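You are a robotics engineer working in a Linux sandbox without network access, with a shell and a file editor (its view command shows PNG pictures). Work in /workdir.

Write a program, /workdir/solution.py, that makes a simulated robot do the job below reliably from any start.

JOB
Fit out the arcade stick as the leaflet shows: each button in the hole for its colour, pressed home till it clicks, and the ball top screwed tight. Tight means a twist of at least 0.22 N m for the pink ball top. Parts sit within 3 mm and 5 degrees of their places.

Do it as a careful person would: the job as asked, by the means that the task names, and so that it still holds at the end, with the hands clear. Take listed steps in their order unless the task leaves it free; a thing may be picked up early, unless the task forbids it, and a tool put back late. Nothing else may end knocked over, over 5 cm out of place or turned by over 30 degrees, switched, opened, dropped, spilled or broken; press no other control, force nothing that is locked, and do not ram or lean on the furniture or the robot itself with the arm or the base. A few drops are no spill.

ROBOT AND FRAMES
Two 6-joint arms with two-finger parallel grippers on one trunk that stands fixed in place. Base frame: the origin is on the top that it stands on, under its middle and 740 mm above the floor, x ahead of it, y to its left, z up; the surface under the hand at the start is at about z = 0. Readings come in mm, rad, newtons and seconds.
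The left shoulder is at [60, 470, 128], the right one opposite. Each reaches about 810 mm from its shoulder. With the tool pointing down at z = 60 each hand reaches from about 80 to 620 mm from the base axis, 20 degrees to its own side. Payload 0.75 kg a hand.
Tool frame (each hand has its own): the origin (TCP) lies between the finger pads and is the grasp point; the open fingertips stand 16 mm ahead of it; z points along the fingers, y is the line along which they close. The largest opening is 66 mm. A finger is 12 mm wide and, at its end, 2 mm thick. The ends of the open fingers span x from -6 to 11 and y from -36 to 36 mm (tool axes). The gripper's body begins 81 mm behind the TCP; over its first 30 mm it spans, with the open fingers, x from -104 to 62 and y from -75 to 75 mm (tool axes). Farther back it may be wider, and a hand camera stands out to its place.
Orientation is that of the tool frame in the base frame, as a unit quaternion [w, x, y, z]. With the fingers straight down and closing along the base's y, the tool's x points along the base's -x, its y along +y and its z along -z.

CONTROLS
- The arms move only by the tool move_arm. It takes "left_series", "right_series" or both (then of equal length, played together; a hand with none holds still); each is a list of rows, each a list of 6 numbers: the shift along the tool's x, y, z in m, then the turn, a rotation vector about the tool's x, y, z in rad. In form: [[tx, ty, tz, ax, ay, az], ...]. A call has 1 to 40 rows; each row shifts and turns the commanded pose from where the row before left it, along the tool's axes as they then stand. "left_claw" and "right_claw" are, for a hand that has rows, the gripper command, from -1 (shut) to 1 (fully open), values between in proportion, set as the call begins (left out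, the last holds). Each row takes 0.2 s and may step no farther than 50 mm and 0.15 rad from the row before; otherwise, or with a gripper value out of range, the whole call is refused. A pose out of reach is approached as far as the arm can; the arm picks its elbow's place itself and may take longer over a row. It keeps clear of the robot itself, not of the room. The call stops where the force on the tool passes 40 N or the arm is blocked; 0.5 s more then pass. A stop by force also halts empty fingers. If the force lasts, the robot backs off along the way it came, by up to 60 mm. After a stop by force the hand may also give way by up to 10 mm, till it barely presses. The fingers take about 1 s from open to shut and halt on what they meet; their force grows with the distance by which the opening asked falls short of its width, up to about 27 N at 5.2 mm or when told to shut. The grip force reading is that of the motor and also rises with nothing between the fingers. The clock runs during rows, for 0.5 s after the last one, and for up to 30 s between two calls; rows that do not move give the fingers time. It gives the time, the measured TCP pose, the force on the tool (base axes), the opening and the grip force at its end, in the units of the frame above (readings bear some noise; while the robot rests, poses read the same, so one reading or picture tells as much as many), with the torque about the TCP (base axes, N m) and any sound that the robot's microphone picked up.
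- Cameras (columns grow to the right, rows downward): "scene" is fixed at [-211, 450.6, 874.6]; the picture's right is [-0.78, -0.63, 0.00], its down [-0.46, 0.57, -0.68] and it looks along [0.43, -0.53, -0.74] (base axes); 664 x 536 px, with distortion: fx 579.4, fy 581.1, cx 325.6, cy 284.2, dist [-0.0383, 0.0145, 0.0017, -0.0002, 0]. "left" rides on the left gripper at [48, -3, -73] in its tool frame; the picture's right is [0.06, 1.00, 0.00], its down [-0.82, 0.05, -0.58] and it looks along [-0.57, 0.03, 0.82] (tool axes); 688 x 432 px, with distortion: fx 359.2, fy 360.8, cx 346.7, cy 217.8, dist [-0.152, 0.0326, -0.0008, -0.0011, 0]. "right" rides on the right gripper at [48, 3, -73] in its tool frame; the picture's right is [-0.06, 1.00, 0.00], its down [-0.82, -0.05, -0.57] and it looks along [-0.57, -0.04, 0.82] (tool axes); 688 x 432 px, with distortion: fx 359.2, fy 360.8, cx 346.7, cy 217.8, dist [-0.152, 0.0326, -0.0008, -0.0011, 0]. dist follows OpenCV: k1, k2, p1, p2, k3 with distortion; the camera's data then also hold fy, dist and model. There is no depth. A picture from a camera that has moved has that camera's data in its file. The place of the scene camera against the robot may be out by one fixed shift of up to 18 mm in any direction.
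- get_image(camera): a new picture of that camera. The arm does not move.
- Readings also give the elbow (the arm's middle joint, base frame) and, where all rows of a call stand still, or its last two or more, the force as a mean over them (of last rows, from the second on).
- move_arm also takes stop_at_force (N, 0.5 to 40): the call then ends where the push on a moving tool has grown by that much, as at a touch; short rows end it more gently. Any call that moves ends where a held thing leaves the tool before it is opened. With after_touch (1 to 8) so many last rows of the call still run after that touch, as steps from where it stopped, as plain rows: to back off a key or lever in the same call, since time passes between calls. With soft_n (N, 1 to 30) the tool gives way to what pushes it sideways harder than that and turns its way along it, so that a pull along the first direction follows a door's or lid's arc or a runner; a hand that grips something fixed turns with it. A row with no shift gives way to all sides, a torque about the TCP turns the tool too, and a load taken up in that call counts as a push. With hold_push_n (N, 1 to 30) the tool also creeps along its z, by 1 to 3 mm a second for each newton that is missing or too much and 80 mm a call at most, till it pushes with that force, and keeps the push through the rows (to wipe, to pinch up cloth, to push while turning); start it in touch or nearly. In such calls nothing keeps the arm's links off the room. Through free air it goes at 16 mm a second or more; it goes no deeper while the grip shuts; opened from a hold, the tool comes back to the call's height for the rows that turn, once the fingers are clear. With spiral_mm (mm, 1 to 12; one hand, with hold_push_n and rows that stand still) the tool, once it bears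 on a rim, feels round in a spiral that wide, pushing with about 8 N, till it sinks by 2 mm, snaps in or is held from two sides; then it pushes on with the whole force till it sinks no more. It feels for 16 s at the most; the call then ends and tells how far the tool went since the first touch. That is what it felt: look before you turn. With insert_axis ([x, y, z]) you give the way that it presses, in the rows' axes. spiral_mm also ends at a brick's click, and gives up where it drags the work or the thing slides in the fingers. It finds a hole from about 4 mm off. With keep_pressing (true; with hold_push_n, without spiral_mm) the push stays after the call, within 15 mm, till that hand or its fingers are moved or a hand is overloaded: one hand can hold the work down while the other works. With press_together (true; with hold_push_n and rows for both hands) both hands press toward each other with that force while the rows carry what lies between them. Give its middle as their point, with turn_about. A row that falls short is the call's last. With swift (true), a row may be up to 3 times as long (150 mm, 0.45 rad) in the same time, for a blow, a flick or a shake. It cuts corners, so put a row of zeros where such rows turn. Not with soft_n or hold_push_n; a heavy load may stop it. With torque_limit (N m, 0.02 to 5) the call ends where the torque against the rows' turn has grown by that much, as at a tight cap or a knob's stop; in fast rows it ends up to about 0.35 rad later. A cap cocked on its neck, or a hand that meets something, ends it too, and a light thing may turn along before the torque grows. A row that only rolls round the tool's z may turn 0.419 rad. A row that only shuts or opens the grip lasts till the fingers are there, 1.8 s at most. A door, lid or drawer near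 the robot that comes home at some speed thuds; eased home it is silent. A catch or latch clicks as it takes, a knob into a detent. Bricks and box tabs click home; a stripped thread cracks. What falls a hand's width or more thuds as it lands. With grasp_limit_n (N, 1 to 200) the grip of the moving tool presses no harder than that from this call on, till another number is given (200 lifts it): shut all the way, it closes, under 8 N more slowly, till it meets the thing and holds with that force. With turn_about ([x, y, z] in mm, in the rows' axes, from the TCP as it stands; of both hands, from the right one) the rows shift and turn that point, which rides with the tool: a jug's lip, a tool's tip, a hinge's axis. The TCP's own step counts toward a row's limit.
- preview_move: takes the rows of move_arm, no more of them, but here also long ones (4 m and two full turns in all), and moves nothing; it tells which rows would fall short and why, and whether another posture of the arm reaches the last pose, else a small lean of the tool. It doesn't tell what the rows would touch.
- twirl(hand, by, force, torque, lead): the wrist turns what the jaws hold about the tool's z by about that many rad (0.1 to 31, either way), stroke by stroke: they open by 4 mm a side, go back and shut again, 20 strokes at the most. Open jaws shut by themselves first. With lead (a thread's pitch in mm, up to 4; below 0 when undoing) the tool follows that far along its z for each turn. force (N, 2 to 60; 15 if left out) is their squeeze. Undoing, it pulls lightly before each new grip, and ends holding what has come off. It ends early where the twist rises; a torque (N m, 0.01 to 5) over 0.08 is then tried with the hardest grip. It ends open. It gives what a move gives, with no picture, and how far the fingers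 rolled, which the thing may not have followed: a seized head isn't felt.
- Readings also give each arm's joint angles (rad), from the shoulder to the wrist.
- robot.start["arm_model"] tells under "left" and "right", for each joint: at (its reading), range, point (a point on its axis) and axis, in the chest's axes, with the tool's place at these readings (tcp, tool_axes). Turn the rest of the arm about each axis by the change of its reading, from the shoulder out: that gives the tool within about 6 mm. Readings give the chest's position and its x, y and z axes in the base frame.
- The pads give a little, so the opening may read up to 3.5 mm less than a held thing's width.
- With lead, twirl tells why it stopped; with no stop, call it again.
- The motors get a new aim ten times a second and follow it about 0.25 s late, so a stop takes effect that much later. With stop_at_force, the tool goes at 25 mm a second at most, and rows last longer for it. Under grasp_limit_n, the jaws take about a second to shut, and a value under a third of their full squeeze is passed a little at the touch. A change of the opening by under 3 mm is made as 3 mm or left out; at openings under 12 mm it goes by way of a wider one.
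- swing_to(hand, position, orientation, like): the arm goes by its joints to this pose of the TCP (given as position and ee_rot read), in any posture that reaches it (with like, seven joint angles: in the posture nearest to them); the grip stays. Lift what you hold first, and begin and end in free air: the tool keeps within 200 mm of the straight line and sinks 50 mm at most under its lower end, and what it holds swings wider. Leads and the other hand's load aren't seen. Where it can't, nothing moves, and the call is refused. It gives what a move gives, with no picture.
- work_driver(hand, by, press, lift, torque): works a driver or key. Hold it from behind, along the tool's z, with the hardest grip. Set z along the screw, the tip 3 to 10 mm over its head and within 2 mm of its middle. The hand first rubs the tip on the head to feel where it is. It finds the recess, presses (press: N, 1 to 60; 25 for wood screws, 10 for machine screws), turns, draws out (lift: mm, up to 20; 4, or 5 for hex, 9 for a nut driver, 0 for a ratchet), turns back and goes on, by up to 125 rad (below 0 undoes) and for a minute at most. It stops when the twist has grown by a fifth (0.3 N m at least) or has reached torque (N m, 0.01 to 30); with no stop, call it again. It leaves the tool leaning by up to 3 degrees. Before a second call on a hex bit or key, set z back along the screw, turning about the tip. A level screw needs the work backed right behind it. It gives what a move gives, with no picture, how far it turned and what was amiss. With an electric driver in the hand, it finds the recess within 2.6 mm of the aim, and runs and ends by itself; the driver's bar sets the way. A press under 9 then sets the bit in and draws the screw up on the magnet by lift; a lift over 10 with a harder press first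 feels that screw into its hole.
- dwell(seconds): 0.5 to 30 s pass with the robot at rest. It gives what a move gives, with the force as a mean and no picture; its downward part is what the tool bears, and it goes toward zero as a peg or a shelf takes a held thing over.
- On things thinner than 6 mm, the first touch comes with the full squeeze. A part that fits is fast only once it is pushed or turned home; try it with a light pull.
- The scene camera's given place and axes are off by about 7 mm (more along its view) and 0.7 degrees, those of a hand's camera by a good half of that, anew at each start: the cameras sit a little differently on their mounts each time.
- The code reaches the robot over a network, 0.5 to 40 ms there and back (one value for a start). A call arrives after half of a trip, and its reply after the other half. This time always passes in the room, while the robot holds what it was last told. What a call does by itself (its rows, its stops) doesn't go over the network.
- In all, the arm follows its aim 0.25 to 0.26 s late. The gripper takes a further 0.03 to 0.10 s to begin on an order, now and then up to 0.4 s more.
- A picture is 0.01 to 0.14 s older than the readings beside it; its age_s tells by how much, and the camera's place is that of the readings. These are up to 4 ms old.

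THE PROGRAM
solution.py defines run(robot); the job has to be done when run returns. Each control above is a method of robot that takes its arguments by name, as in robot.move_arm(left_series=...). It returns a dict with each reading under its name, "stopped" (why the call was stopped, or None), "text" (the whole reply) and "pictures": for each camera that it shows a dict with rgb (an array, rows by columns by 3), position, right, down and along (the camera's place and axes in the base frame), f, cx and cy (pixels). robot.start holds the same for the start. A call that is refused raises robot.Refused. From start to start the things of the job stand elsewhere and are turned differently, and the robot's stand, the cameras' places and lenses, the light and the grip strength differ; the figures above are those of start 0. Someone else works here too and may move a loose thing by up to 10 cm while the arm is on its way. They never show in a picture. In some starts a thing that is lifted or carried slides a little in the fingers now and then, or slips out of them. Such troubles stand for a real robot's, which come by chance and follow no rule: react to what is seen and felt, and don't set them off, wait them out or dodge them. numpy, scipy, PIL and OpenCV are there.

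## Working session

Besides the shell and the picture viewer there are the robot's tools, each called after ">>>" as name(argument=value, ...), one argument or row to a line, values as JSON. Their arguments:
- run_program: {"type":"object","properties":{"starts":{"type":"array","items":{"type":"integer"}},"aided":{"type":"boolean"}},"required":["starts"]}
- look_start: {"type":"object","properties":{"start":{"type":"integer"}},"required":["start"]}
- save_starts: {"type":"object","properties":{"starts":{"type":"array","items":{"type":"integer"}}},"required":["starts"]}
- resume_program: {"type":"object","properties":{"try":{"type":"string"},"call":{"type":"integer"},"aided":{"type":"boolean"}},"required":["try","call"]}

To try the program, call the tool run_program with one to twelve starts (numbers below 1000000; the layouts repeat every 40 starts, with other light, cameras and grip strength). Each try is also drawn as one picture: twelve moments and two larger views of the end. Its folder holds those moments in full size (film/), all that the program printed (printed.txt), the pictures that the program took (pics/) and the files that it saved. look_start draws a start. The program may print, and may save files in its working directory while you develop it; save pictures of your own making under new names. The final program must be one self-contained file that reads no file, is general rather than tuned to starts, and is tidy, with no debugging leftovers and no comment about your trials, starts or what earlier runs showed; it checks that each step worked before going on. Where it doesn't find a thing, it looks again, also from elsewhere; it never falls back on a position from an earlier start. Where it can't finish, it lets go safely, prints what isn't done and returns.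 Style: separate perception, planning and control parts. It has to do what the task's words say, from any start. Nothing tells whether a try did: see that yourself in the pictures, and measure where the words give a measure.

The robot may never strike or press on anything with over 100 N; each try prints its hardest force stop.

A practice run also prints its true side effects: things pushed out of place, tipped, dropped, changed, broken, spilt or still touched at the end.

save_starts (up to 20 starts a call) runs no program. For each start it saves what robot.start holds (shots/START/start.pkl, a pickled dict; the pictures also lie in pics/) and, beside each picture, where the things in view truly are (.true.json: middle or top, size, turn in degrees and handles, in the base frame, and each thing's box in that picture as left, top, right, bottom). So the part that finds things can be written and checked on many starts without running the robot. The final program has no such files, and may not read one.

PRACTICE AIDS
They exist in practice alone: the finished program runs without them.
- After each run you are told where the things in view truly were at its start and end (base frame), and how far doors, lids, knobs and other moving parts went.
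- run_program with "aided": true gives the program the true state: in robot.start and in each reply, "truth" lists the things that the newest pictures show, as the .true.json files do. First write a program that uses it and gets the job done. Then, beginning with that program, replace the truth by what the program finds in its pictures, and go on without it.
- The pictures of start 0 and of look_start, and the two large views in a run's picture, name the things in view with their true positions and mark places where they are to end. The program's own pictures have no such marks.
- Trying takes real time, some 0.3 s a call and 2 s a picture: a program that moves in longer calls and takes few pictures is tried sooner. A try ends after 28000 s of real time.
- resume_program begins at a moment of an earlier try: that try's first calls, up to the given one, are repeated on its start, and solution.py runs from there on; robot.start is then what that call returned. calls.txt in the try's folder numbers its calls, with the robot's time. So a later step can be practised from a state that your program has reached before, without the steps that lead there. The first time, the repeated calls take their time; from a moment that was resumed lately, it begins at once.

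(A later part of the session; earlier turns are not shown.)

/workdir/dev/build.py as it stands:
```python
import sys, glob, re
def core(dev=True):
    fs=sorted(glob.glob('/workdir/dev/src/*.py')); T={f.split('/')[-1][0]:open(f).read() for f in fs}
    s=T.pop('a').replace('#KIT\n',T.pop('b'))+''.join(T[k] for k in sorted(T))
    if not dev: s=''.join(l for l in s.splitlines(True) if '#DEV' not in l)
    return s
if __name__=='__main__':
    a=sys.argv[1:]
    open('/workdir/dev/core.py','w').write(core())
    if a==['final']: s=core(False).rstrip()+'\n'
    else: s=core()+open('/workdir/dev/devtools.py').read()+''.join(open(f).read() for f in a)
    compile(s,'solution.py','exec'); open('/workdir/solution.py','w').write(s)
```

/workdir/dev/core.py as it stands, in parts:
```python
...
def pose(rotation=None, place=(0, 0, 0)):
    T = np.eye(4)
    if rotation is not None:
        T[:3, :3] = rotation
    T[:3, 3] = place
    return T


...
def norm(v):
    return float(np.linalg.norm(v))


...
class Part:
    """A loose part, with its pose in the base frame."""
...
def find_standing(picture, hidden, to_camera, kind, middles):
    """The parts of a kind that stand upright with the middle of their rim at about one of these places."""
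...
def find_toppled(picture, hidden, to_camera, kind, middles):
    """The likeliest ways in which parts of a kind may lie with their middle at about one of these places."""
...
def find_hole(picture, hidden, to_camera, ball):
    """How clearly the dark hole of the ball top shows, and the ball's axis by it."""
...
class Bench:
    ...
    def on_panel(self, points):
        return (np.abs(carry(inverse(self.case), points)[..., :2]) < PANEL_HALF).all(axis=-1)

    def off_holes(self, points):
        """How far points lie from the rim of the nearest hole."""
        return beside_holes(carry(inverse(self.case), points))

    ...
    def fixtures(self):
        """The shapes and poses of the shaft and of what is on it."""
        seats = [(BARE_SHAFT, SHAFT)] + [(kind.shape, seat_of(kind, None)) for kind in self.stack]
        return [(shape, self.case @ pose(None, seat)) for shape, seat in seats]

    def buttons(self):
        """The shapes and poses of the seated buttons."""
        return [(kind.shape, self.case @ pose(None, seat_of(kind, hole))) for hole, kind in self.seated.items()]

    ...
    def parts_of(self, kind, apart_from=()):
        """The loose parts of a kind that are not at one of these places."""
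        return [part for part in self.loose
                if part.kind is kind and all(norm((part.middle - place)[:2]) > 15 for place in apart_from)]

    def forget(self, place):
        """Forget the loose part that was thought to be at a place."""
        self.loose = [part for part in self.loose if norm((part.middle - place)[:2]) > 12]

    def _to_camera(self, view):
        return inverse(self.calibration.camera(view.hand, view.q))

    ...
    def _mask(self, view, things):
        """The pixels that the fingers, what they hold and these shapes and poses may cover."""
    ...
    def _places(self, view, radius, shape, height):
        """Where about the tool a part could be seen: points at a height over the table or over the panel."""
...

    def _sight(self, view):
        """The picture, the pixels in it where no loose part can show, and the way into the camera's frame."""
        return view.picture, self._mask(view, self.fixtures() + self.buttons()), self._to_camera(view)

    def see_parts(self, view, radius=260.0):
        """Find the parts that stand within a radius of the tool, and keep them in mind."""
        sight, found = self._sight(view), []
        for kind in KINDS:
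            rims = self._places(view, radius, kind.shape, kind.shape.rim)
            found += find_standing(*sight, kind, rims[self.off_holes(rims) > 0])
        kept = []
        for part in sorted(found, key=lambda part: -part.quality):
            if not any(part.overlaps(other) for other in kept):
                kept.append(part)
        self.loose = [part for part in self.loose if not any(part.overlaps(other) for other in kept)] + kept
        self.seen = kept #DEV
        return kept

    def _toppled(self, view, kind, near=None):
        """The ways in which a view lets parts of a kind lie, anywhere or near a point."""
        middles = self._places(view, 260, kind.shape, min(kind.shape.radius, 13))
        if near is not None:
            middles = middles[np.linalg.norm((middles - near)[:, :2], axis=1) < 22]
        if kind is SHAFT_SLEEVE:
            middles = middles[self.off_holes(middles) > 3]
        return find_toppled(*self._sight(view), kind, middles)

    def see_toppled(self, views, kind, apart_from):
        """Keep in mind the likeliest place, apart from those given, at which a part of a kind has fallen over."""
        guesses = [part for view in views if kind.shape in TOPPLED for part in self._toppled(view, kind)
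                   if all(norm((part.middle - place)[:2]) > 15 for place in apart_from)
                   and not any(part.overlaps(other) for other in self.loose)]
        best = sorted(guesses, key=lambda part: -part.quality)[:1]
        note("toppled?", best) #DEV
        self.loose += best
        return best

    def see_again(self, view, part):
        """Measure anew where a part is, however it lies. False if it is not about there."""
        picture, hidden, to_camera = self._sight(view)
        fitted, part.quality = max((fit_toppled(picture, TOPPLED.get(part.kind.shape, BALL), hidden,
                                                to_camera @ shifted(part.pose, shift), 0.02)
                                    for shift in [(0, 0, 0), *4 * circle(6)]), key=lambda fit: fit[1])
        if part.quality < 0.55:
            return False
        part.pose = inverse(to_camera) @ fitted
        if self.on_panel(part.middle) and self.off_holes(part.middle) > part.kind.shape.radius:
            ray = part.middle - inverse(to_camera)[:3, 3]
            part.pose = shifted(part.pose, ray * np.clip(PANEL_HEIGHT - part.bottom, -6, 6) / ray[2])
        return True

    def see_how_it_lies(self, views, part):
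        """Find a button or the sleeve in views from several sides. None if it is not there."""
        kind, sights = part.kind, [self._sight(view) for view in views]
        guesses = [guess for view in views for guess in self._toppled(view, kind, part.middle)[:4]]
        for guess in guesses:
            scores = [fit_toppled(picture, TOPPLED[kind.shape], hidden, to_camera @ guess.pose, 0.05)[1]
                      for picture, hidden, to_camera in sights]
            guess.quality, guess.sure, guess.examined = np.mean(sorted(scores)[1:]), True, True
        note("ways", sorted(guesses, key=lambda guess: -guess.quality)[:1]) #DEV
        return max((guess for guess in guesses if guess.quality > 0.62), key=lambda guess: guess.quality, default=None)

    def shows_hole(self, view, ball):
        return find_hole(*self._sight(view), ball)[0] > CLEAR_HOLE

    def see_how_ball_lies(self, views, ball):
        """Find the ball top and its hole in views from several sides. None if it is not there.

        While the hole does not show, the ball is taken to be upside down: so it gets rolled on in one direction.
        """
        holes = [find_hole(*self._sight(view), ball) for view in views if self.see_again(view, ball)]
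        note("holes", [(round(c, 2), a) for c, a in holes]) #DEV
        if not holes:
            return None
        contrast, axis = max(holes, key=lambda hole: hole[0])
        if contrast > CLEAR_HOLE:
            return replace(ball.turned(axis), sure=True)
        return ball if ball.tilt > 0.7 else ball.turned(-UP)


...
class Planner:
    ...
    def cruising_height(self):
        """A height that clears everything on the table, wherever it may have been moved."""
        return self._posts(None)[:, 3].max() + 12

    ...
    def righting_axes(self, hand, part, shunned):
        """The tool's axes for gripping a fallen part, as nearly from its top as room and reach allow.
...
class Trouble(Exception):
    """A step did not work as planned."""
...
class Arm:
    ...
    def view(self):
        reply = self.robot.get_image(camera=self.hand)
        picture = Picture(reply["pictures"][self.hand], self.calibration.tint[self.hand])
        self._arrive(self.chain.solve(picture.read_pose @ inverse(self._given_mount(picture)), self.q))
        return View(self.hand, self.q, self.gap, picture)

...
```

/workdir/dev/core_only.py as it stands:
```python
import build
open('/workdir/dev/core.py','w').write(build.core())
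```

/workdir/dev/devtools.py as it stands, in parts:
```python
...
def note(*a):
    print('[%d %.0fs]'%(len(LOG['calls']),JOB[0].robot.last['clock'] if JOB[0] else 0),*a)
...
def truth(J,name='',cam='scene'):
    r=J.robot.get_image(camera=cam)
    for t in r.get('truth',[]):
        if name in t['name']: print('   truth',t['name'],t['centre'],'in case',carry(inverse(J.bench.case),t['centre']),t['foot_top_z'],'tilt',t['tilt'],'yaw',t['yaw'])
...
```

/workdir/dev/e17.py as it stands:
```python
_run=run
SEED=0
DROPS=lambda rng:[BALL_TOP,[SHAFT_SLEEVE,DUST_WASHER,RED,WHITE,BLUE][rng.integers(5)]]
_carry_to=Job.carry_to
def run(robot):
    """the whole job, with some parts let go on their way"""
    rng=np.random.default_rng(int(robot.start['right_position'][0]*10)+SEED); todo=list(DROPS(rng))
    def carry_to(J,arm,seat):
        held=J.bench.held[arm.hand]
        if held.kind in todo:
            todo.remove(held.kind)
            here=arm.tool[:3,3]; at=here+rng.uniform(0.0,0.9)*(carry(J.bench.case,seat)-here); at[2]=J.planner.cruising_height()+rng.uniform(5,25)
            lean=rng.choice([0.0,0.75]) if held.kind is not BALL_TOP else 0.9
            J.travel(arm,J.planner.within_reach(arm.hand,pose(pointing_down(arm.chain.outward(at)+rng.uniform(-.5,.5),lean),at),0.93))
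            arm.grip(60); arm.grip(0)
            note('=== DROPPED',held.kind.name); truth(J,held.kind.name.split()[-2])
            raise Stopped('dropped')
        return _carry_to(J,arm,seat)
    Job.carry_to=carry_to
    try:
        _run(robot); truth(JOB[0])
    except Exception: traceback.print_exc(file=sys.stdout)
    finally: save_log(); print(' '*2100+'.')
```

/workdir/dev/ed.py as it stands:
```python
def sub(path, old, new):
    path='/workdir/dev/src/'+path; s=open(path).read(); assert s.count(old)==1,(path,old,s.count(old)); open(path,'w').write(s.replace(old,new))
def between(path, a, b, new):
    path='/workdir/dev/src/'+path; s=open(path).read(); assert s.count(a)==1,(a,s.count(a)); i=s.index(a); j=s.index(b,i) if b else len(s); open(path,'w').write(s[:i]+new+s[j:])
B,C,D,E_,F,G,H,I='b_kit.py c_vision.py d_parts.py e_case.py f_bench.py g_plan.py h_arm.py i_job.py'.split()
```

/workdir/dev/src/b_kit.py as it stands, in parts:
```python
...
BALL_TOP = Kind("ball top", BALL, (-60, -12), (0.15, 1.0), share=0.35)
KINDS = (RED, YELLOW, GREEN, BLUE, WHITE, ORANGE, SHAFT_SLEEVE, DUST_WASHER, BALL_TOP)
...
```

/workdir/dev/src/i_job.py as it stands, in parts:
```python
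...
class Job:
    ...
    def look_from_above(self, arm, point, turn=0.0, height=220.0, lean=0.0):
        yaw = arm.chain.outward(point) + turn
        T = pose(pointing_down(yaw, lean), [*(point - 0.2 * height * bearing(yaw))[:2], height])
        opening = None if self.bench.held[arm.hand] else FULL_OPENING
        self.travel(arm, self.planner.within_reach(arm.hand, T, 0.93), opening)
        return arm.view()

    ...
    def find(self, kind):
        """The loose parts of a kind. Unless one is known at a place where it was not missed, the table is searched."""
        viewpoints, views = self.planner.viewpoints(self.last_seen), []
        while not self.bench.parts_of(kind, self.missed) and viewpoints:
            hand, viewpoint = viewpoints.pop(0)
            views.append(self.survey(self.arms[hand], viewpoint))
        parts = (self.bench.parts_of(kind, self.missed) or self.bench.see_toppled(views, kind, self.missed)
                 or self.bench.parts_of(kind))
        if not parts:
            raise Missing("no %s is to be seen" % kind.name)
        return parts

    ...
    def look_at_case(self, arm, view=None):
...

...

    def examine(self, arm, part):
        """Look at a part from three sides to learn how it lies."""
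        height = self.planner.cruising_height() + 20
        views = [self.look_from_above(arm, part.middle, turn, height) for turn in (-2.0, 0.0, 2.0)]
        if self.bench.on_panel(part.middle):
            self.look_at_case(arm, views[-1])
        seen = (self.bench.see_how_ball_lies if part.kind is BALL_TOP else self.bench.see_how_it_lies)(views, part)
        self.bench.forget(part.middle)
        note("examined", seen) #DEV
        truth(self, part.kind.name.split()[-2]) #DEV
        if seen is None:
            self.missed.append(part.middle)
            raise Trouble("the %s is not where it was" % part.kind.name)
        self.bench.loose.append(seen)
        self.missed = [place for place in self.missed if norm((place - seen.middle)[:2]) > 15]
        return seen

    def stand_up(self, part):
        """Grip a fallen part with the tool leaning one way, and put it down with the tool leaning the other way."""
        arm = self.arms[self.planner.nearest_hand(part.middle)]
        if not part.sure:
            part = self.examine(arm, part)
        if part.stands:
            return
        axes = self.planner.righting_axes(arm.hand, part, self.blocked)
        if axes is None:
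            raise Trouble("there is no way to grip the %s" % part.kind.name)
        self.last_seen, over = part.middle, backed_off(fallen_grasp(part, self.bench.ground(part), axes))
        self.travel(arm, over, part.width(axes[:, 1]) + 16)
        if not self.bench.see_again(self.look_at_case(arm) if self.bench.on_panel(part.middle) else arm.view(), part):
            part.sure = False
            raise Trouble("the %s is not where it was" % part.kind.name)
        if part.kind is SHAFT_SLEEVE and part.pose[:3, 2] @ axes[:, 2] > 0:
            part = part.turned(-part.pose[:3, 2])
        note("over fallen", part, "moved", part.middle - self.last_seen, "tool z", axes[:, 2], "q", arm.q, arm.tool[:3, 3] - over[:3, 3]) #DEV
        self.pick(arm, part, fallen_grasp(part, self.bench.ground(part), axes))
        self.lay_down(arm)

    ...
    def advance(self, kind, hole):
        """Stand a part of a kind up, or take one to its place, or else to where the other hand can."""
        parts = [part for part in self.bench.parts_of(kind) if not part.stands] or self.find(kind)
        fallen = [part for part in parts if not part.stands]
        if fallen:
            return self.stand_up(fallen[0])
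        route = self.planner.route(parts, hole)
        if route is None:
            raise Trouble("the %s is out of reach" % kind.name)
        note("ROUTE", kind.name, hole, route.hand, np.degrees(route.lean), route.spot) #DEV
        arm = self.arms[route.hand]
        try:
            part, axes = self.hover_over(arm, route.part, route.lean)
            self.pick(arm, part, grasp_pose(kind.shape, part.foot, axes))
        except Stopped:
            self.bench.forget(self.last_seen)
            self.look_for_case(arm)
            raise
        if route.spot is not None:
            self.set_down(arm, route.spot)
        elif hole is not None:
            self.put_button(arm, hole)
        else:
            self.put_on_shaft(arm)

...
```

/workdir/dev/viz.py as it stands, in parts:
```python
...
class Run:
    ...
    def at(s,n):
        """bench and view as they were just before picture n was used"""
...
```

```bash
cd /workdir; cat > dev/rt.sh <<'E'
#!/bin/bash
# trouble summary from the first drop on
grep -E "DROPPED|SLIPPED|Trouble|Not done|Done|examined|set down|to lay down|over fallen|toppled\? \[.+\]|truth (pink|dust|shaft)|Traceback|Error|holes \[|SURPRISE|ROUTE (ball|dust|shaft)" $1/printed.txt | sed -E 's/np.float[0-9]+//g; s/ +/ /g; s/arcade //; s/ yaw .*//; s/ \[[-0-9., ]*\] tilt/ tilt/' | cut -c1-${2:-150} | uniq
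E
chmod +x dev/rt.sh; for s in 6 14; do echo "#### $s"; dev/rt.sh runs/038_start$s | head -70; done; echo "### 3"; dev/rt.sh runs/038_start3 | head -24
```

```text
#### 6
[245 442s] ROUTE shaft sleeve None left 10.0 None
[253 463s] === DROPPED shaft sleeve
 truth shaft sleeve [265.0, 22.0, 60.0] in case [-2.93 84.93 6. ] tilt 90
Trouble: dropped
[254 463s] SLIPPED at [264.75 11.18 121.86]
 truth shaft sleeve [265.0, 22.0, 60.0] in case [-2.93 84.93 6. ] tilt 90
[259 472s] toppled? [shaft sleeve [270.1 8.5 50.6] q0.82 FALLEN? 92 axis [-0.03 1. -0.04]]
[265 496s] examined shaft sleeve [262.9 34.3 58. ] q0.81 FALLEN 87 axis [ 0.06 -1. 0.04]
 truth shaft sleeve [265.0, 22.0, 60.0] in case [-2.47 84.95 6. ] tilt 90
[268 514s] over fallen shaft sleeve [265.5 10.6 60.4] q0.80 FALLEN 89 axis [-0.05 1. 0.01] moved [1.23 1.24 2.01] tool z [ 0.05 -0.64 -0.77] q [ 0.97 
[273 526s] to lay down [-5.76 0.22 21.4 ] [ 0.77 -0.02 -0.64] q 0.89 tool z [ 0.62 0.17 -0.77] q [ 1.54 0.68 1.04 -0.59 1.63 -1.23] (182, 184)
[275 530s] set down shaft sleeve [195.4 -27.3 55.7] q1.00 54.58959512665038 [ 0.44 -0.18 0.57]
[277 533s] ROUTE shaft sleeve None right 0.0 None
[294 568s] ROUTE dust washer None left 10.0 None
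[317 613s] ROUTE ball top None left 0.0 [226.58 -18.46 54. ]
[324 632s] === DROPPED ball top
 truth pink ball top [308.0, 219.0, 22.0] in case [ 90.04 263.35 -32. ] tilt 56
Trouble: dropped
[325 632s] SLIPPED at [308.49 221.19 116.59]
 truth pink ball top [308.0, 219.0, 22.0] in case [ 90.04 263.35 -32. ] tilt 56
[330 640s] ROUTE ball top None left 0.0 [226.58 -18.46 54. ]
[338 659s] set down ball top [226.6 -19.5 55.4] q1.00 55.32556978972209 [-0.42 -0.82 1.36]
[340 662s] ROUTE ball top None right 0.0 None
Trouble: the ball top does not go in
[372 725s] to lay down [-0.74 0.18 21.31] [ 0. -0. -1.] q 1.00 tool z [ 0. 0. -1.] q [1.21 0.45 1.29 0.02 1.41 0.01] (272, 276)
[374 729s] set down ball top [227.2 -19.3 55.2] q1.00 FALLEN? 0 axis [-0. -0. 1.] 55.18641191000604 [ 0.08 -0.33 1.18]
[382 749s] holes [((-0.01), array([-0.47, 0.2 , -0.86])), ((-0.02), array([-0.79, 0.28, -0.54])), ((-0.02), array([ 0.25, 0.7 , -0.67]))]
[382 749s] examined ball top [226. -20.2 87.1] q0.99 FALLEN? 180 axis [ 0. 0. -1.]
 truth pink ball top [226.0, -19.0, 72.0] in case [-50.51 55.53 18. ] tilt 56
[385 760s] over fallen ball top [226.6 -20.4 87. ] q0.87 FALLEN? 179 axis [ 0.01 0. -1. ] moved [ 0.75 -0.11 -0.04] tool z [ 0.42 0.49 -0.77] q [ 1.36
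[389 771s] to lay down [-7.46 0.2 0.51] [ 0.64 -0. 0.77] q 0.79 tool z [-0.59 0.26 -0.77] q [0.72 0.7 1.01 0.65 1.73 1.15] (361, 389)
[391 774s] set down ball top [349.3 -66. 75.3] q1.00 FALLEN? 100 axis [-0.9 0.39 -0.19] 54.83451909975861 [-0.28 -0.16 0.88]
[399 792s] holes [((-0.0), array([ 0.43, -0.9 , 0.07]))]
[399 792s] examined ball top [354.6 -67.6 70.7] q0.21 FALLEN? 100 axis [-0.9 0.39 -0.19]
 truth pink ball top [335.0, -57.0, 70.0] in case [44.64 -8.93 16. ] tilt 106
Trouble: the ball top is not where it was
[408 816s] holes []
[408 816s] examined None
 truth pink ball top [335.0, -57.0, 70.0] in case [44.63 -9.07 16. ] tilt 106
Trouble: the ball top is not where it was
Not done, as no ball top is to be seen: ball top.
 truth shaft sleeve [209.0, -89.0, 67.0] in case [-85.36 -7.46 13. ] tilt 0
 truth dust washer [209.0, -90.0, 55.0] in case [-85.62 -8.43 1. ] tilt 0
 truth pink ball top [335.0, -57.0, 70.0] in case [44.63 -9.07 16. ] tilt 106
#### 14
[28 69s] === DROPPED small white button
Trouble: dropped
[29 69s] SLIPPED at [181.2 -46.42 110.57]
[34 77s] toppled? [small white button [39.4 7.3 29. ] q0.58 FALLEN? 126 axis [ 0.78 0.17 -0.6 ]]
Trouble: the left arm cannot get there
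Not done, as the left arm cannot get there: small white button, small orange button, small white button, red button, yellow button, green button, blue
 truth shaft sleeve [336.0, 134.0, 17.0] in case [ 224.23 -123.83 -37. ] tilt 0
 truth dust washer [334.0, 209.0, 17.0] in case [ 298.81 -132.05 -37. ] tilt 0
 truth pink ball top [332.0, 284.0, 20.0] in case [ 373.38 -140.27 -34. ] tilt 0
### 3
[29 68s] set down small white button [337.5 -0.6 55.1] q1.00 54.9957819686439 [-1.15 -0.29 1.08]
[63 131s] set down small orange button [338.2 -0.8 55.3] q1.00 55.183913278431326 [-0.1 -0.38 1.28]
[119 244s] set down small white button [339. -0.6 54.9] q1.00 54.89644650001799 [0.82 0.19 0.95]
[302 553s] ROUTE shaft sleeve None left 0.0 None
[320 587s] ROUTE dust washer None left 0.0 None
[327 603s] === DROPPED dust washer
 truth dust washer [293.0, 96.0, 8.0] in case [-160.56 -0.15 -46. ] tilt 160
Trouble: dropped
[328 603s] SLIPPED at [295.08 107.35 117.38]
 truth dust washer [293.0, 96.0, 8.0] in case [-160.56 -0.15 -46. ] tilt 160
[335 616s] ROUTE dust washer None left 0.0 None
Trouble: the dust washer is not where it was
[382 704s] ROUTE dust washer None left 0.0 None
Trouble: the dust washer is not where it was
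[429 798s] ROUTE dust washer None left 0.0 None
Trouble: the dust washer is not where it was
[475 890s] ROUTE dust washer None left 0.0 None
Trouble: the dust washer is not where it was
[522 980s] ROUTE dust washer None left 0.0 None
Trouble: the dust washer is not where it was
[569 1073s] ROUTE dust washer None left 0.0 None
Trouble: the dust washer is not where it was
[615 1159s] ROUTE dust washer None left 0.0 None
Trouble: the dust washer is not where it was
```

```bash
cd /workdir/dev; python3 - <<'E'
from ed import *
between(F,'''    def _sight(self, view):''','''        kept = []''','''    def _sight(self, view, kind):
        """The picture, the pixels in it where no loose part of a kind can show, and the way into the camera's frame."""
        things = self.fixtures() + (self.buttons() if kind is not BALL_TOP else [])
        return view.picture, self._mask(view, things), self._to_camera(view)

    def see_parts(self, view, radius=260.0):
        """Find the parts that stand within a radius of the tool, and keep them in mind."""
        found = []
        for kind in KINDS:
            rims = self._places(view, radius, kind.shape, kind.shape.rim)
            found += find_standing(*self._sight(view, kind), kind, rims[self.off_holes(rims) > 0])
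''')
sub(F,'find_toppled(*self._sight(view), kind, middles)','find_toppled(*self._sight(view, kind), kind, middles)')
sub(F,'picture, hidden, to_camera = self._sight(view)','picture, hidden, to_camera = self._sight(view, part.kind)')
sub(F,'[self._sight(view) for view in views]','[self._sight(view, part.kind) for view in views]')
sub(F,'return find_hole(*self._sight(view), ball)[0]','return find_hole(*self._sight(view, BALL_TOP), ball)[0]')
sub(F,'holes = [find_hole(*self._sight(view), ball)','holes = [find_hole(*self._sight(view, BALL_TOP), ball)')
sub(F,'''    def see_toppled(self, views, kind, apart_from):''','''    def see_toppled(self, views, kind, apart_from, least_quality=0.7):''')
sub(F,'''                   if all(norm((part.middle - place)[:2]) > 15 for place in apart_from)
                   and not any''','''                   if part.quality > least_quality and all(norm((part.middle - place)[:2]) > 15 for place in apart_from)
                   and not any''')
sub(I,'''self.bench.see_toppled(views, kind, self.missed)
                 or''','''self.bench.see_toppled(views, kind, self.missed, 0.6)
                 or''')
between(I,'''    def examine(self, arm, part):''','''    def stand_up(self, part):''','''    def examine(self, arm, part):
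        """Look at a part from three sides to learn how it lies."""
        height = self.planner.cruising_height() + 20
        views = [self.look_from_above(arm, part.middle, turn, height) for turn in (-2.0, 0.0, 2.0)]
        if self.bench.on_panel(part.middle):
            self.look_at_case(arm, views[-1])
        seen = (self.bench.see_how_ball_lies if part.kind is BALL_TOP else self.bench.see_how_it_lies)(views, part)
        note("examined", seen) #DEV
        truth(self, part.kind.name.split()[-2]) #DEV
        if seen is None:
            raise Trouble("the %s is not where it was" % part.kind.name)
        self.bench.forget(part.middle)
        self.bench.loose.append(seen)
        self.missed = [place for place in self.missed if norm((place - seen.middle)[:2]) > 15]
        return seen

''')
sub(I,'''        if not part.sure:
            part = self.examine(arm, part)
        if part.stands:
            return
        axes = self.planner.righting_axes(arm.hand, part, self.blocked)
        if axes is None:
            raise Trouble("there is no way to grip the %s" % part.kind.name)
''','''        self.missed.append(part.middle)
        if not part.sure:
            part = self.examine(arm, part)
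        if part.stands:
            return
        axes = self.planner.righting_axes(arm.hand, part, self.blocked)
        if axes is None:
            self.missed.append(part.middle)
            raise Trouble("there is no way to grip the %s" % part.kind.name)
''')
sub(I,'''        parts = [part for part in self.bench.parts_of(kind) if not part.stands] or self.find(kind)
        fallen = [part for part in parts if not part.stands]
''','''        parts = self.find(kind)
        fallen = [part for part in parts if not part.stands]
''')
E
python3 lint.py; grep -n "missed" src/i_job.py
```

```text
2308 lines; long: []
unused ['run']
unknown set()
20:        self.missed = []  # places at which it seemed to stand, but did not show from close by
88:        """The loose parts of a kind. Unless one is known at a place where it was not missed, the table is searched."""
90:        while not self.bench.parts_of(kind, self.missed) and viewpoints:
93:        parts = (self.bench.parts_of(kind, self.missed) or self.bench.see_toppled(views, kind, self.missed, 0.6)
132:                self.missed.append(part.foot)
142:                self.bench.see_toppled([view], part.kind, self.missed)
144:                self.missed.append(part.foot)
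174:            raise Trouble("the fingers missed the %s" % part.kind.name)
175:        self.blocked, self.missed = [], []
255:        self.missed = [place for place in self.missed if norm((place - seen.middle)[:2]) > 15]
261:        self.missed.append(part.middle)
268:            self.missed.append(part.middle)
293:                note("  missed by", arm.tool[:3, 3] - target[:3, 3]) #DEV
452:                raise Trouble("the fingers missed the ball top")
```

```bash
cd /workdir/dev; python3 - <<'E'
from ed import *
sub(I,'''        self.missed.append(part.middle)
        if not part.sure:''','''        if not part.sure:''')
sub(I,'''        """Look at a part from three sides to learn how it lies."""
        height = self.planner.cruising_height() + 20
''','''        """Look at a part from three sides to learn how it lies. It counts as missed till it has shown there."""
        height = self.planner.cruising_height() + 20
        self.bench.forget(part.middle)
        self.missed.append(part.middle)
''')
E
python3 lint.py; python3 core_only.py; python3 - <<'E'
import sys; sys.path.insert(0,'/workdir/dev')
from viz import *
import core
core.note=lambda *a: print('  ',*a)
r=Run('038_start6'); print([n for n in r.views if 388<n<410])
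ims=[]
for n in [n for n in r.views if 392<n<410]:
    b,v=r.at(n); ball=Part(BALL_TOP,pose(None,[336.5,-57.5,56]),1.0)
    ok=b.see_again(v,ball); print(n,ok,round(ball.quality,2),ball.middle,find_hole(*b._sight(v,BALL_TOP),ball),[p for p in b.see_parts(v)])
E
python3 viz.py 038_start6 "[395,397,399]" 3 "(100,588,0,432,1)"
```

```text
2309 lines; long: []
unused ['run']
unknown set()
[389, 395, 397, 399, 402, 404, 406, 408]
395 True 0.91 [334.17 -57.87  71.79] (np.float32(0.055089805), array([ 0.83,  0.36, -0.42])) [ball top [334.2 -57.9  55.2] q0.98]
397 True 0.99 [334.49 -57.71  72.34] (np.float32(0.8034847), array([ 0.88,  0.41, -0.26])) [ball top [334.5 -57.7  55.7] q1.00]
399 True 0.99 [333.88 -57.93  71.35] (np.float32(-0.033497296), array([ 0.47,  0.57, -0.67])) [ball top [333.9 -57.9  54.8] q1.00]
402 True 0.96 [334.53 -57.84  71.24] (np.float32(0.67973024), array([ 0.88,  0.38, -0.3 ])) [ball top [334.5 -57.8  54.7] q1.00]
404 True 0.85 [334.25 -57.91  71.32] (np.float32(-0.0072492226), array([-0.39,  0.41, -0.83])) [ball top [334.2 -58.   54.8] q0.94]
406 True 0.99 [334.33 -57.54  71.76] (np.float32(0.5286187), array([ 0.88,  0.38, -0.3 ])) [ball top [334.4 -57.5  55.2] q1.00]
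408 True 0.99 [333.94 -57.9   71.41] (np.float32(-0.031566285), array([ 0.4 ,  0.48, -0.79])) [ball top [333.9 -57.9  54.8] q1.00]
```

View /workdir/dev/a.png

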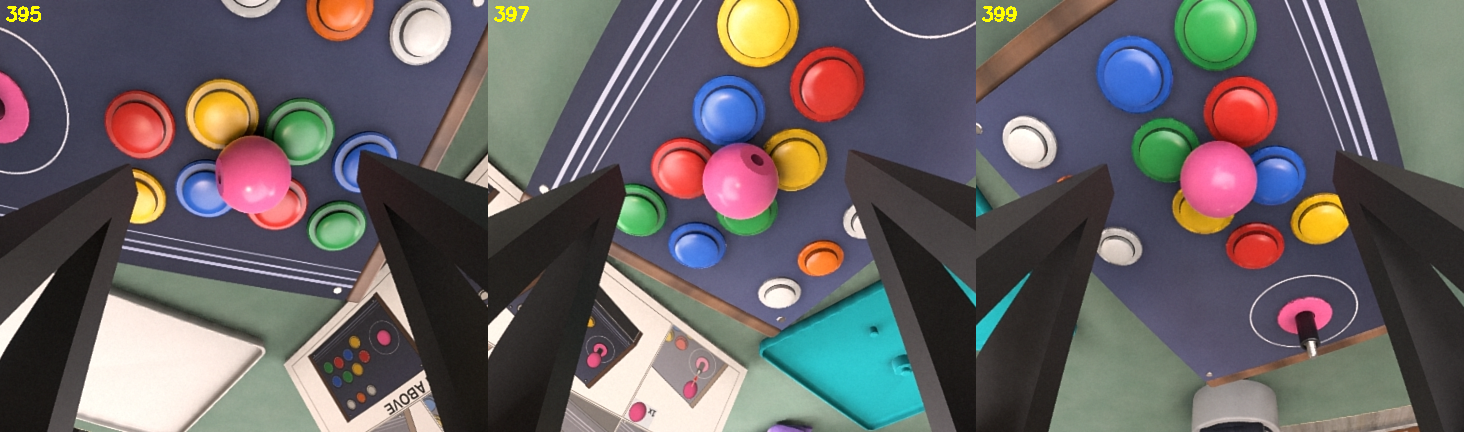

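```bash
cd /workdir; python3 dev/build.py dev/e17.py
```

```text
(no output)
```

>>> run_program(
  starts=[6,10,14,17,21,25],
  aided=true,
)

```text
start 6: the program ran to its end; ended at 1000 s after 532 calls; force stops 0; side effects: none; picture: runs/039_start6/film.png
truly, at the start (base frame, mm): arcade stick case middle [289.0, -59.0, 44.0], turned 15.0 degrees; shaft sleeve middle [350.0, 175.0, 17.0], turned -88.0 degrees; dust washer middle [347.0, 250.0, 17.0], turned -88.0 degrees; red arcade button middle [314.0, -383.0, 18.0], turned 132.0 degrees; yellow arcade button middle [220.0, -287.0, 18.0], turned -90.0 degrees; green arcade button middle [370.0, -362.0, 18.0], turned -90.0 degrees; blue arcade button middle [220.0, -437.0, 18.0], turned -90.0 degrees; yellow arcade button middle [295.0, -437.0, 18.0], turned -90.0 degrees; blue arcade button middle [370.0, -287.0, 18.0], turned -90.0 degrees; red arcade button middle [220.0, -362.0, 18.0], turned -90.0 degrees; green arcade button middle [295.0, -287.0, 18.0], turned -90.0 degrees; small white button middle [247.0, 246.0, 18.0], turned -88.0 degrees; small orange button middle [250.0, 171.0, 18.0], turned -88.0 degrees; small white button middle [244.0, 321.0, 18.0], turned -88.0 degrees; pink ball top middle [344.0, 325.0, 20.0], turned -88.0 degrees; white button tray middle [310.0, -367.0, 6.0], turned -90.0 degrees
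truly, at the end (base frame, mm): arcade stick case middle [287.0, -63.0, 44.0], turned 17.0 degrees; shaft sleeve middle [208.0, -95.0, 66.0], turned 130.0 degrees; dust washer middle [208.0, -94.0, 55.0], turned -132.0 degrees; red arcade button middle [277.0, -70.0, 48.0], turned 179.0 degrees; yellow arcade button middle [289.0, -109.0, 48.0], turned -82.0 degrees; green arcade button middle [393.0, -71.0, 48.0], turned -56.0 degrees; blue arcade button middle [382.0, -33.0, 48.0], turned -46.0 degrees; yellow arcade button middle [309.0, -47.0, 48.0], turned -40.0 degrees; blue arcade button middle [320.0, -86.0, 48.0], turned -64.0 degrees; red arcade button middle [356.0, -75.0, 48.0], turned -69.0 degrees; green arcade button middle [344.0, -37.0, 48.0], turned -65.0 degrees; small white button middle [363.0, 29.0, 48.0], turned -86.0 degrees; small orange button middle [328.0, 18.0, 48.0], turned -91.0 degrees; small white button middle [293.0, 7.0, 48.0], turned -112.0 degrees; pink ball top middle [208.0, -95.0, 95.0], turned 131.0 degrees; white button tray middle [310.0, -367.0, 6.0], turned -90.0 degrees
8.0, 18.0, 48.0] in case [62.74 64.82 -6.  ] [34.0, 62.0] tilt 0 yaw -91.0
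   truth small white button [293.0, 7.0, 48.0] in case [26.05 65.01 -6.  ] [34.0, 62.0] tilt 0 yaw -112.0
   truth pink ball top [208.0, -95.0, 95.0] in case [-85.99  -6.24  41.  ] [79.0, 112.0] tilt 0 yaw 131.0
   truth white button tray [310.0, -367.0, 6.0] in case [ -71.72 -296.39  -48.  ] [0.0, 12.0] tilt 0 yaw -90.0
                                                                                                                                                                                                                                                                                                                                                                                                                                                                                                                                                                                                                                                                                                                                                                                                                                                                                                                                                                                                                                                                                                                                                                                                                                                                                                                                                                                                                                                                                                                                                                                                                                                                                                                                                                                                                                                                                                                                                                                                                                                                                                                                                             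                       .

start 10: the program ran to its end; ended at 1278 s after 633 calls; force stops 0; side effects: none; picture: runs/039_start10/film.png
truly, at the start (base frame, mm): arcade stick case middle [258.0, -161.0, 44.0], turned 152.0 degrees; shaft sleeve middle [350.0, 74.0, 17.0], turned -85.0 degrees; dust washer middle [344.0, 148.0, 17.0], turned -85.0 degrees; red arcade button middle [287.0, -454.0, 18.0], turned 91.0 degrees; yellow arcade button middle [225.0, -380.0, 18.0], turned -90.0 degrees; green arcade button middle [375.0, -455.0, 18.0], turned -90.0 degrees; blue arcade button middle [225.0, -530.0, 18.0], turned -90.0 degrees; yellow arcade button middle [300.0, -530.0, 18.0], turned -90.0 degrees; blue arcade button middle [375.0, -380.0, 18.0], turned -90.0 degrees; red arcade button middle [225.0, -455.0, 18.0], turned -90.0 degrees; green arcade button middle [300.0, -380.0, 18.0], turned -90.0 degrees; small white button middle [244.0, 140.0, 18.0], turned -85.0 degrees; small orange button middle [250.0, 66.0, 18.0], turned -85.0 degrees; small white button middle [238.0, 215.0, 18.0], turned -85.0 degrees; white button tray middle [315.0, -460.0, 6.0], turned -90.0 degrees; purple t-shirt middle [592.0, 338.0, 44.0], its own corners (two of the hem, then the upper outer ends) [[498.0, 330.0, 3.0], [602.0, 356.0, 2.0], [511.0, 209.0, 12.0], [523.0, 397.0, 1.0]], the middle of its top edge [702.0, 306.0, 5.0], 12% lying open
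truly, at the end (base frame, mm): arcade stick case middle [258.0, -163.0, 44.0], turned 151.0 degrees; shaft sleeve middle [337.0, -197.0, 66.0], turned -110.0 degrees; dust washer middle [337.0, -197.0, 55.0], turned -113.0 degrees; red arcade button middle [218.0, -106.0, 48.0], turned 155.0 degrees; yellow arcade button middle [290.0, -130.0, 48.0], turned -63.0 degrees; green arcade button middle [199.0, -141.0, 48.0], turned -24.0 degrees; blue arcade button middle [251.0, -124.0, 48.0], turned -78.0 degrees; yellow arcade button middle [232.0, -159.0, 48.0], turned -17.0 degrees; blue arcade button middle [170.0, -117.0, 48.0], turned -30.0 degrees; red arcade button middle [270.0, -165.0, 48.0], turned -46.0 degrees; green arcade button middle [189.0, -82.0, 48.0], turned -37.0 degrees; small white button middle [139.0, -173.0, 48.0], turned 18.0 degrees; small orange button middle [172.0, -191.0, 48.0], turned -87.0 degrees; small white button middle [204.0, -209.0, 48.0], turned -108.0 degrees; pink ball top middle [336.0, -197.0, 95.0], turned -131.0 degrees; white button tray middle [315.0, -460.0, 6.0], turned -90.0 degrees
91.0, 48.0] in case [63.14 59.98 -6.  ] [34.0, 62.0] tilt 0 yaw -87.0
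   truth small white button [204.0, -209.0, 48.0] in case [26.43 60.41 -6.  ] [34.0, 62.0] tilt 0 yaw -108.0
   truth pink ball top [336.0, -197.0, 95.0] in case [-83.62 -13.46  41.  ] [79.0, 112.0] tilt 0 yaw -131.0
   truth white button tray [315.0, -460.0, 6.0] in case [-191.41  227.35  -48.  ] [0.0, 12.0] tilt 0 yaw -90.0
                                                                                                                                                                                                                                                                                                                                                                                                                                                                                                                                                                                                                                                                                                                                                                                                                                                                                                                                                                                                                                                                                                                                                                                                                                                                                                                                                                                                                                                                                                                                                                                                                                                                                                                                                                                                                                                                                                                                                                                                                                                                                                                                                        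                            .

start 14: the program ran to its end; ended at 1073 s after 561 calls; force stops 0; side effects: none; picture: runs/039_start14/film.png
truly, at the start (base frame, mm): arcade stick case middle [239.0, -107.0, 44.0], turned 98.0 degrees; dust washer middle [334.0, 209.0, 17.0], turned -88.0 degrees; red arcade button middle [300.0, -405.0, 18.0], turned -90.0 degrees; yellow arcade button middle [225.0, -330.0, 18.0], turned -90.0 degrees; green arcade button middle [375.0, -405.0, 18.0], turned -90.0 degrees; blue arcade button middle [225.0, -480.0, 18.0], turned -90.0 degrees; yellow arcade button middle [300.0, -480.0, 18.0], turned -90.0 degrees; blue arcade button middle [375.0, -330.0, 18.0], turned -90.0 degrees; red arcade button middle [225.0, -405.0, 18.0], turned -90.0 degrees; green arcade button middle [300.0, -330.0, 18.0], turned -90.0 degrees; small white button middle [234.0, 206.0, 18.0], turned -88.0 degrees; small orange button middle [236.0, 131.0, 18.0], turned -88.0 degrees; small white button middle [232.0, 281.0, 18.0], turned -88.0 degrees; pink ball top middle [332.0, 284.0, 20.0], turned -88.0 degrees; white button tray middle [315.0, -410.0, 6.0], turned -90.0 degrees; purple t-shirt middle [592.0, 388.0, 44.0], its own corners (two of the hem, then the upper outer ends) [[498.0, 380.0, 3.0], [602.0, 406.0, 2.0], [511.0, 259.0, 12.0], [523.0, 447.0, 1.0]], the middle of its top edge [702.0, 356.0, 5.0], 12% lying open
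truly, at the end (base frame, mm): arcade stick case middle [239.0, -107.0, 44.0], turned 98.0 degrees; shaft sleeve middle [258.0, -191.0, 66.0], turned -94.0 degrees; dust washer middle [258.0, -191.0, 55.0], turned -139.0 degrees; red arcade button middle [244.0, -119.0, 48.0], turned -40.0 degrees; yellow arcade button middle [284.0, -113.0, 48.0], turned -67.0 degrees; blue arcade button middle [266.0, -78.0, 48.0], turned -23.0 degrees; yellow arcade button middle [227.0, -84.0, 48.0], turned -20.0 degrees; green arcade button middle [222.0, -47.0, 48.0], turned -53.0 degrees; small white button middle [170.0, -91.0, 48.0], turned -94.0 degrees; small orange button middle [165.0, -55.0, 48.0], turned -107.0 degrees; small white button middle [160.0, -18.0, 48.0], turned -115.0 degrees; pink ball top middle [258.0, -190.0, 95.0], turned 149.0 degrees; white button tray middle [315.0, -410.0, 6.0], turned -90.0 degrees; teal lever tray middle [292.0, 210.0, 11.0], turned -89.0 degrees; purple t-shirt middle [592.0, 388.0, 44.0], its own corners (two of the hem, then the upper outer ends) [[498.0, 380.0, 3.0], [602.0, 406.0, 2.0], [511.0, 259.0, 12.0], [523.0, 447.0, 1.0]], the middle of its top edge [702.0, 356.0, 5.0], 12% lying open
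[0])
                 ~~~~~^^^^^^^^
  File "solution.py", line 2377, in truth
    if name in t['name']: print('   truth',t['name'],t['centre'],'in case',carry(inverse(J.bench.case),t['centre']),t['foot_top_z'],'tilt',t['tilt'],'yaw',t['yaw'])
                                                                                                                    ~^^^^^^^^^^^^^^
KeyError: 'foot_top_z'
                                                                                                                                                                                                                                                                                                                                                                                                                                                                                                                                                                                                                                                                                                                                                                                                                                                                                                                                                                                                                                                                                                                                                                                                                                                                                                                                                                                                                                                                                                                                                                                                                                                                                                                                                                                                                                                                                                                                                                                                                                                                                  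                                                                                                  .

start 17: the program ran to its end; ended at 1148 s after 596 calls; force stops 0; side effects: none; picture: runs/039_start17/film.png
truly, at the start (base frame, mm): arcade stick case middle [259.0, -149.0, 44.0], turned -89.0 degrees; shaft sleeve middle [325.0, 78.0, 17.0], turned -94.0 degrees; dust washer middle [330.0, 153.0, 17.0], turned -94.0 degrees; red arcade button middle [300.0, -455.0, 18.0], turned -90.0 degrees; yellow arcade button middle [225.0, -380.0, 18.0], turned -90.0 degrees; green arcade button middle [375.0, -455.0, 18.0], turned -90.0 degrees; blue arcade button middle [225.0, -530.0, 18.0], turned -90.0 degrees; yellow arcade button middle [300.0, -530.0, 18.0], turned -90.0 degrees; blue arcade button middle [375.0, -380.0, 18.0], turned -90.0 degrees; red arcade button middle [225.0, -455.0, 18.0], turned -90.0 degrees; green arcade button middle [300.0, -380.0, 18.0], turned -90.0 degrees; small white button middle [230.0, 160.0, 18.0], turned -94.0 degrees; small orange button middle [225.0, 86.0, 18.0], turned -94.0 degrees; small white button middle [236.0, 235.0, 18.0], turned -94.0 degrees; pink ball top middle [336.0, 228.0, 20.0], turned -94.0 degrees; white button tray middle [315.0, -460.0, 6.0], turned -90.0 degrees
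truly, at the end (base frame, mm): arcade stick case middle [256.0, -152.0, 44.0], turned -87.0 degrees; shaft sleeve middle [243.0, -67.0, 66.0], turned -166.0 degrees; dust washer middle [242.0, -67.0, 55.0], turned -114.0 degrees; red arcade button middle [228.0, -215.0, 48.0], turned -31.0 degrees; yellow arcade button middle [211.0, -142.0, 48.0], turned -55.0 degrees; green arcade button middle [223.0, -253.0, 48.0], turned -34.0 degrees; blue arcade button middle [263.0, -251.0, 48.0], turned -18.0 degrees; yellow arcade button middle [266.0, -176.0, 48.0], turned -21.0 degrees; blue arcade button middle [226.0, -178.0, 48.0], turned -39.0 degrees; red arcade button middle [251.0, -140.0, 48.0], turned -40.0 degrees; green arcade button middle [268.0, -213.0, 48.0], turned -55.0 degrees; small white button middle [323.0, -173.0, 48.0], turned -140.0 degrees; small orange button middle [325.0, -210.0, 48.0], turned -122.0 degrees; small white button middle [327.0, -247.0, 48.0], turned -146.0 degrees; pink ball top middle [243.0, -67.0, 95.0], turned -133.0 degrees; white button tray middle [315.0, -460.0, 6.0], turned -90.0 degrees
 -210.0, 48.0] in case [58.34 71.34 -6.  ] [34.0, 62.0] tilt 0 yaw -122.0
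   truth small white button [327.0, -247.0, 48.0] in case [95.39 71.62 -6.  ] [34.0, 62.0] tilt 0 yaw -146.0
   truth pink ball top [243.0, -67.0, 95.0] in case [-88.31  -3.95  41.  ] [79.0, 112.0] tilt 0 yaw -133.0
   truth white button tray [315.0, -460.0, 6.0] in case [307.6   49.77 -48.  ] [0.0, 12.0] tilt 0 yaw -90.0
                                                                                                                                                                                                                                                                                                                                                                                                                                                                                                                                                                                                                                                                                                                                                                                                                                                                                                                                                                                                                                                                                                                                                                                                                                                                                                                                                                                                                                                                                                                                                                                                                                                                                                                                                                                                                                                                                                                                                                                                                                                                                                                                                            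                        .

start 21: the program ran to its end; ended at 1176 s after 580 calls; force stops 0; side effects: none; picture: runs/039_start21/film.png
truly, at the start (base frame, mm): arcade stick case middle [293.0, -67.0, 44.0], turned -166.0 degrees; shaft sleeve middle [333.0, 166.0, 17.0], turned -88.0 degrees; dust washer middle [330.0, 241.0, 17.0], turned -88.0 degrees; red arcade button middle [300.0, -355.0, 18.0], turned -90.0 degrees; yellow arcade button middle [225.0, -280.0, 18.0], turned -90.0 degrees; green arcade button middle [375.0, -355.0, 18.0], turned -90.0 degrees; blue arcade button middle [225.0, -430.0, 18.0], turned -90.0 degrees; yellow arcade button middle [300.0, -430.0, 18.0], turned -90.0 degrees; blue arcade button middle [375.0, -280.0, 18.0], turned -90.0 degrees; red arcade button middle [225.0, -355.0, 18.0], turned -90.0 degrees; green arcade button middle [300.0, -280.0, 18.0], turned -90.0 degrees; small white button middle [231.0, 237.0, 18.0], turned -88.0 degrees; small orange button middle [233.0, 162.0, 18.0], turned -88.0 degrees; small white button middle [228.0, 312.0, 18.0], turned -88.0 degrees; pink ball top middle [328.0, 316.0, 20.0], turned -88.0 degrees; purple t-shirt middle [592.0, 438.0, 44.0], its own corners (two of the hem, then the upper outer ends) [[498.0, 430.0, 3.0], [602.0, 456.0, 2.0], [511.0, 309.0, 12.0], [523.0, 497.0, 1.0]], the middle of its top edge [702.0, 406.0, 5.0], 12% lying open
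truly, at the end (base frame, mm): arcade stick case middle [293.0, -68.0, 44.0], turned -167.0 degrees; shaft sleeve middle [374.0, -41.0, 66.0], turned 74.0 degrees; dust washer middle [373.0, -40.0, 55.0], turned -106.0 degrees; red arcade button middle [304.0, -61.0, 48.0], turned -63.0 degrees; yellow arcade button middle [271.0, -82.0, 48.0], turned -83.0 degrees; green arcade button middle [188.0, -53.0, 48.0], turned -36.0 degrees; blue arcade button middle [197.0, -92.0, 48.0], turned -31.0 degrees; yellow arcade button middle [295.0, -22.0, 48.0], turned -41.0 degrees; blue arcade button middle [262.0, -43.0, 48.0], turned -60.0 degrees; red arcade button middle [226.0, -52.0, 48.0], turned -29.0 degrees; green arcade button middle [235.0, -91.0, 48.0], turned -61.0 degrees; small white button middle [211.0, -154.0, 48.0], turned -87.0 degrees; small orange button middle [247.0, -146.0, 48.0], turned -86.0 degrees; small white button middle [284.0, -138.0, 48.0], turned -112.0 degrees; pink ball top middle [374.0, -41.0, 95.0], turned -130.0 degrees; white button tray middle [315.0, -360.0, 6.0], turned -90.0 degrees
, -146.0, 48.0] in case [60.32 60.88 -6.  ] [34.0, 62.0] tilt 0 yaw -86.0
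   truth small white button [284.0, -138.0, 48.0] in case [22.47 61.49 -6.  ] [34.0, 62.0] tilt 0 yaw -112.0
   truth pink ball top [374.0, -41.0, 95.0] in case [-87.2  -12.53  41.  ] [79.0, 112.0] tilt 0 yaw -130.0
   truth white button tray [315.0, -360.0, 6.0] in case [ 42.7  284.73 -48.  ] [0.0, 12.0] tilt 0 yaw -90.0
                                                                                                                                                                                                                                                                                                                                                                                                                                                                                                                                                                                                                                                                                                                                                                                                                                                                                                                                                                                                                                                                                                                                                                                                                                                                                                                                                                                                                                                                                                                                                                                                                                                                                                                                                                                                                                                                                                                                                                                                                                                                                                                                                            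                        .

start 25: the program ran to its end; ended at 907 s after 484 calls; force stops 0; side effects: none; picture: runs/039_start25/film.png
truly, at the start (base frame, mm): arcade stick case middle [290.0, -80.0, 44.0], turned -175.0 degrees; shaft sleeve middle [344.0, 160.0, 17.0], turned -80.0 degrees; dust washer middle [331.0, 234.0, 17.0], turned -80.0 degrees; red arcade button middle [300.0, -355.0, 18.0], turned -90.0 degrees; yellow arcade button middle [225.0, -280.0, 18.0], turned -90.0 degrees; green arcade button middle [375.0, -355.0, 18.0], turned -90.0 degrees; blue arcade button middle [225.0, -430.0, 18.0], turned -90.0 degrees; yellow arcade button middle [300.0, -430.0, 18.0], turned -90.0 degrees; blue arcade button middle [375.0, -280.0, 18.0], turned -90.0 degrees; red arcade button middle [225.0, -355.0, 18.0], turned -90.0 degrees; green arcade button middle [300.0, -280.0, 18.0], turned -90.0 degrees; small white button middle [233.0, 216.0, 18.0], turned -80.0 degrees; small orange button middle [246.0, 142.0, 18.0], turned -80.0 degrees; small white button middle [219.0, 290.0, 18.0], turned -80.0 degrees; pink ball top middle [318.0, 308.0, 20.0], turned -80.0 degrees; white button tray middle [315.0, -360.0, 6.0], turned -90.0 degrees
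truly, at the end (base frame, mm): arcade stick case middle [290.0, -81.0, 44.0], turned -176.0 degrees; shaft sleeve middle [374.0, -66.0, 66.0], turned -98.0 degrees; dust washer middle [373.0, -65.0, 55.0], turned -97.0 degrees; red arcade button middle [226.0, -54.0, 48.0], turned -49.0 degrees; yellow arcade button middle [266.0, -92.0, 48.0], turned -79.0 degrees; green arcade button middle [229.0, -94.0, 48.0], turned -43.0 degrees; blue arcade button middle [191.0, -90.0, 48.0], turned -29.0 degrees; yellow arcade button middle [298.0, -36.0, 48.0], turned -40.0 degrees; blue arcade button middle [262.0, -52.0, 48.0], turned -58.0 degrees; red arcade button middle [301.0, -76.0, 48.0], turned -79.0 degrees; green arcade button middle [188.0, -50.0, 48.0], turned -52.0 degrees; small white button middle [270.0, -148.0, 48.0], turned -112.0 degrees; small orange button middle [233.0, -151.0, 48.0], turned -84.0 degrees; small white button middle [196.0, -154.0, 48.0], turned -104.0 degrees; pink ball top middle [374.0, -66.0, 95.0], turned -46.0 degrees; white button tray middle [315.0, -360.0, 6.0], turned -90.0 degrees
0, -151.0, 48.0] in case [59.34 66.08 -6.  ] [34.0, 62.0] tilt 0 yaw -84.0
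   truth small white button [196.0, -154.0, 48.0] in case [96.46 66.18 -6.  ] [34.0, 62.0] tilt 0 yaw -104.0
   truth pink ball top [374.0, -66.0, 95.0] in case [-87.85  -7.67  41.  ] [79.0, 112.0] tilt 0 yaw -46.0
   truth white button tray [315.0, -360.0, 6.0] in case [ -6.11 280.83 -48.  ] [0.0, 12.0] tilt 0 yaw -90.0
                                                                                                                                                                                                                                                                                                                                                                                                                                                                                                                                                                                                                                                                                                                                                                                                                                                                                                                                                                                                                                                                                                                                                                                                                                                                                                                                                                                                                                                                                                                                                                                                                                                                                                                                                                                                                                                                                                                                                                                                                                                                                                                                                             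                       .
```

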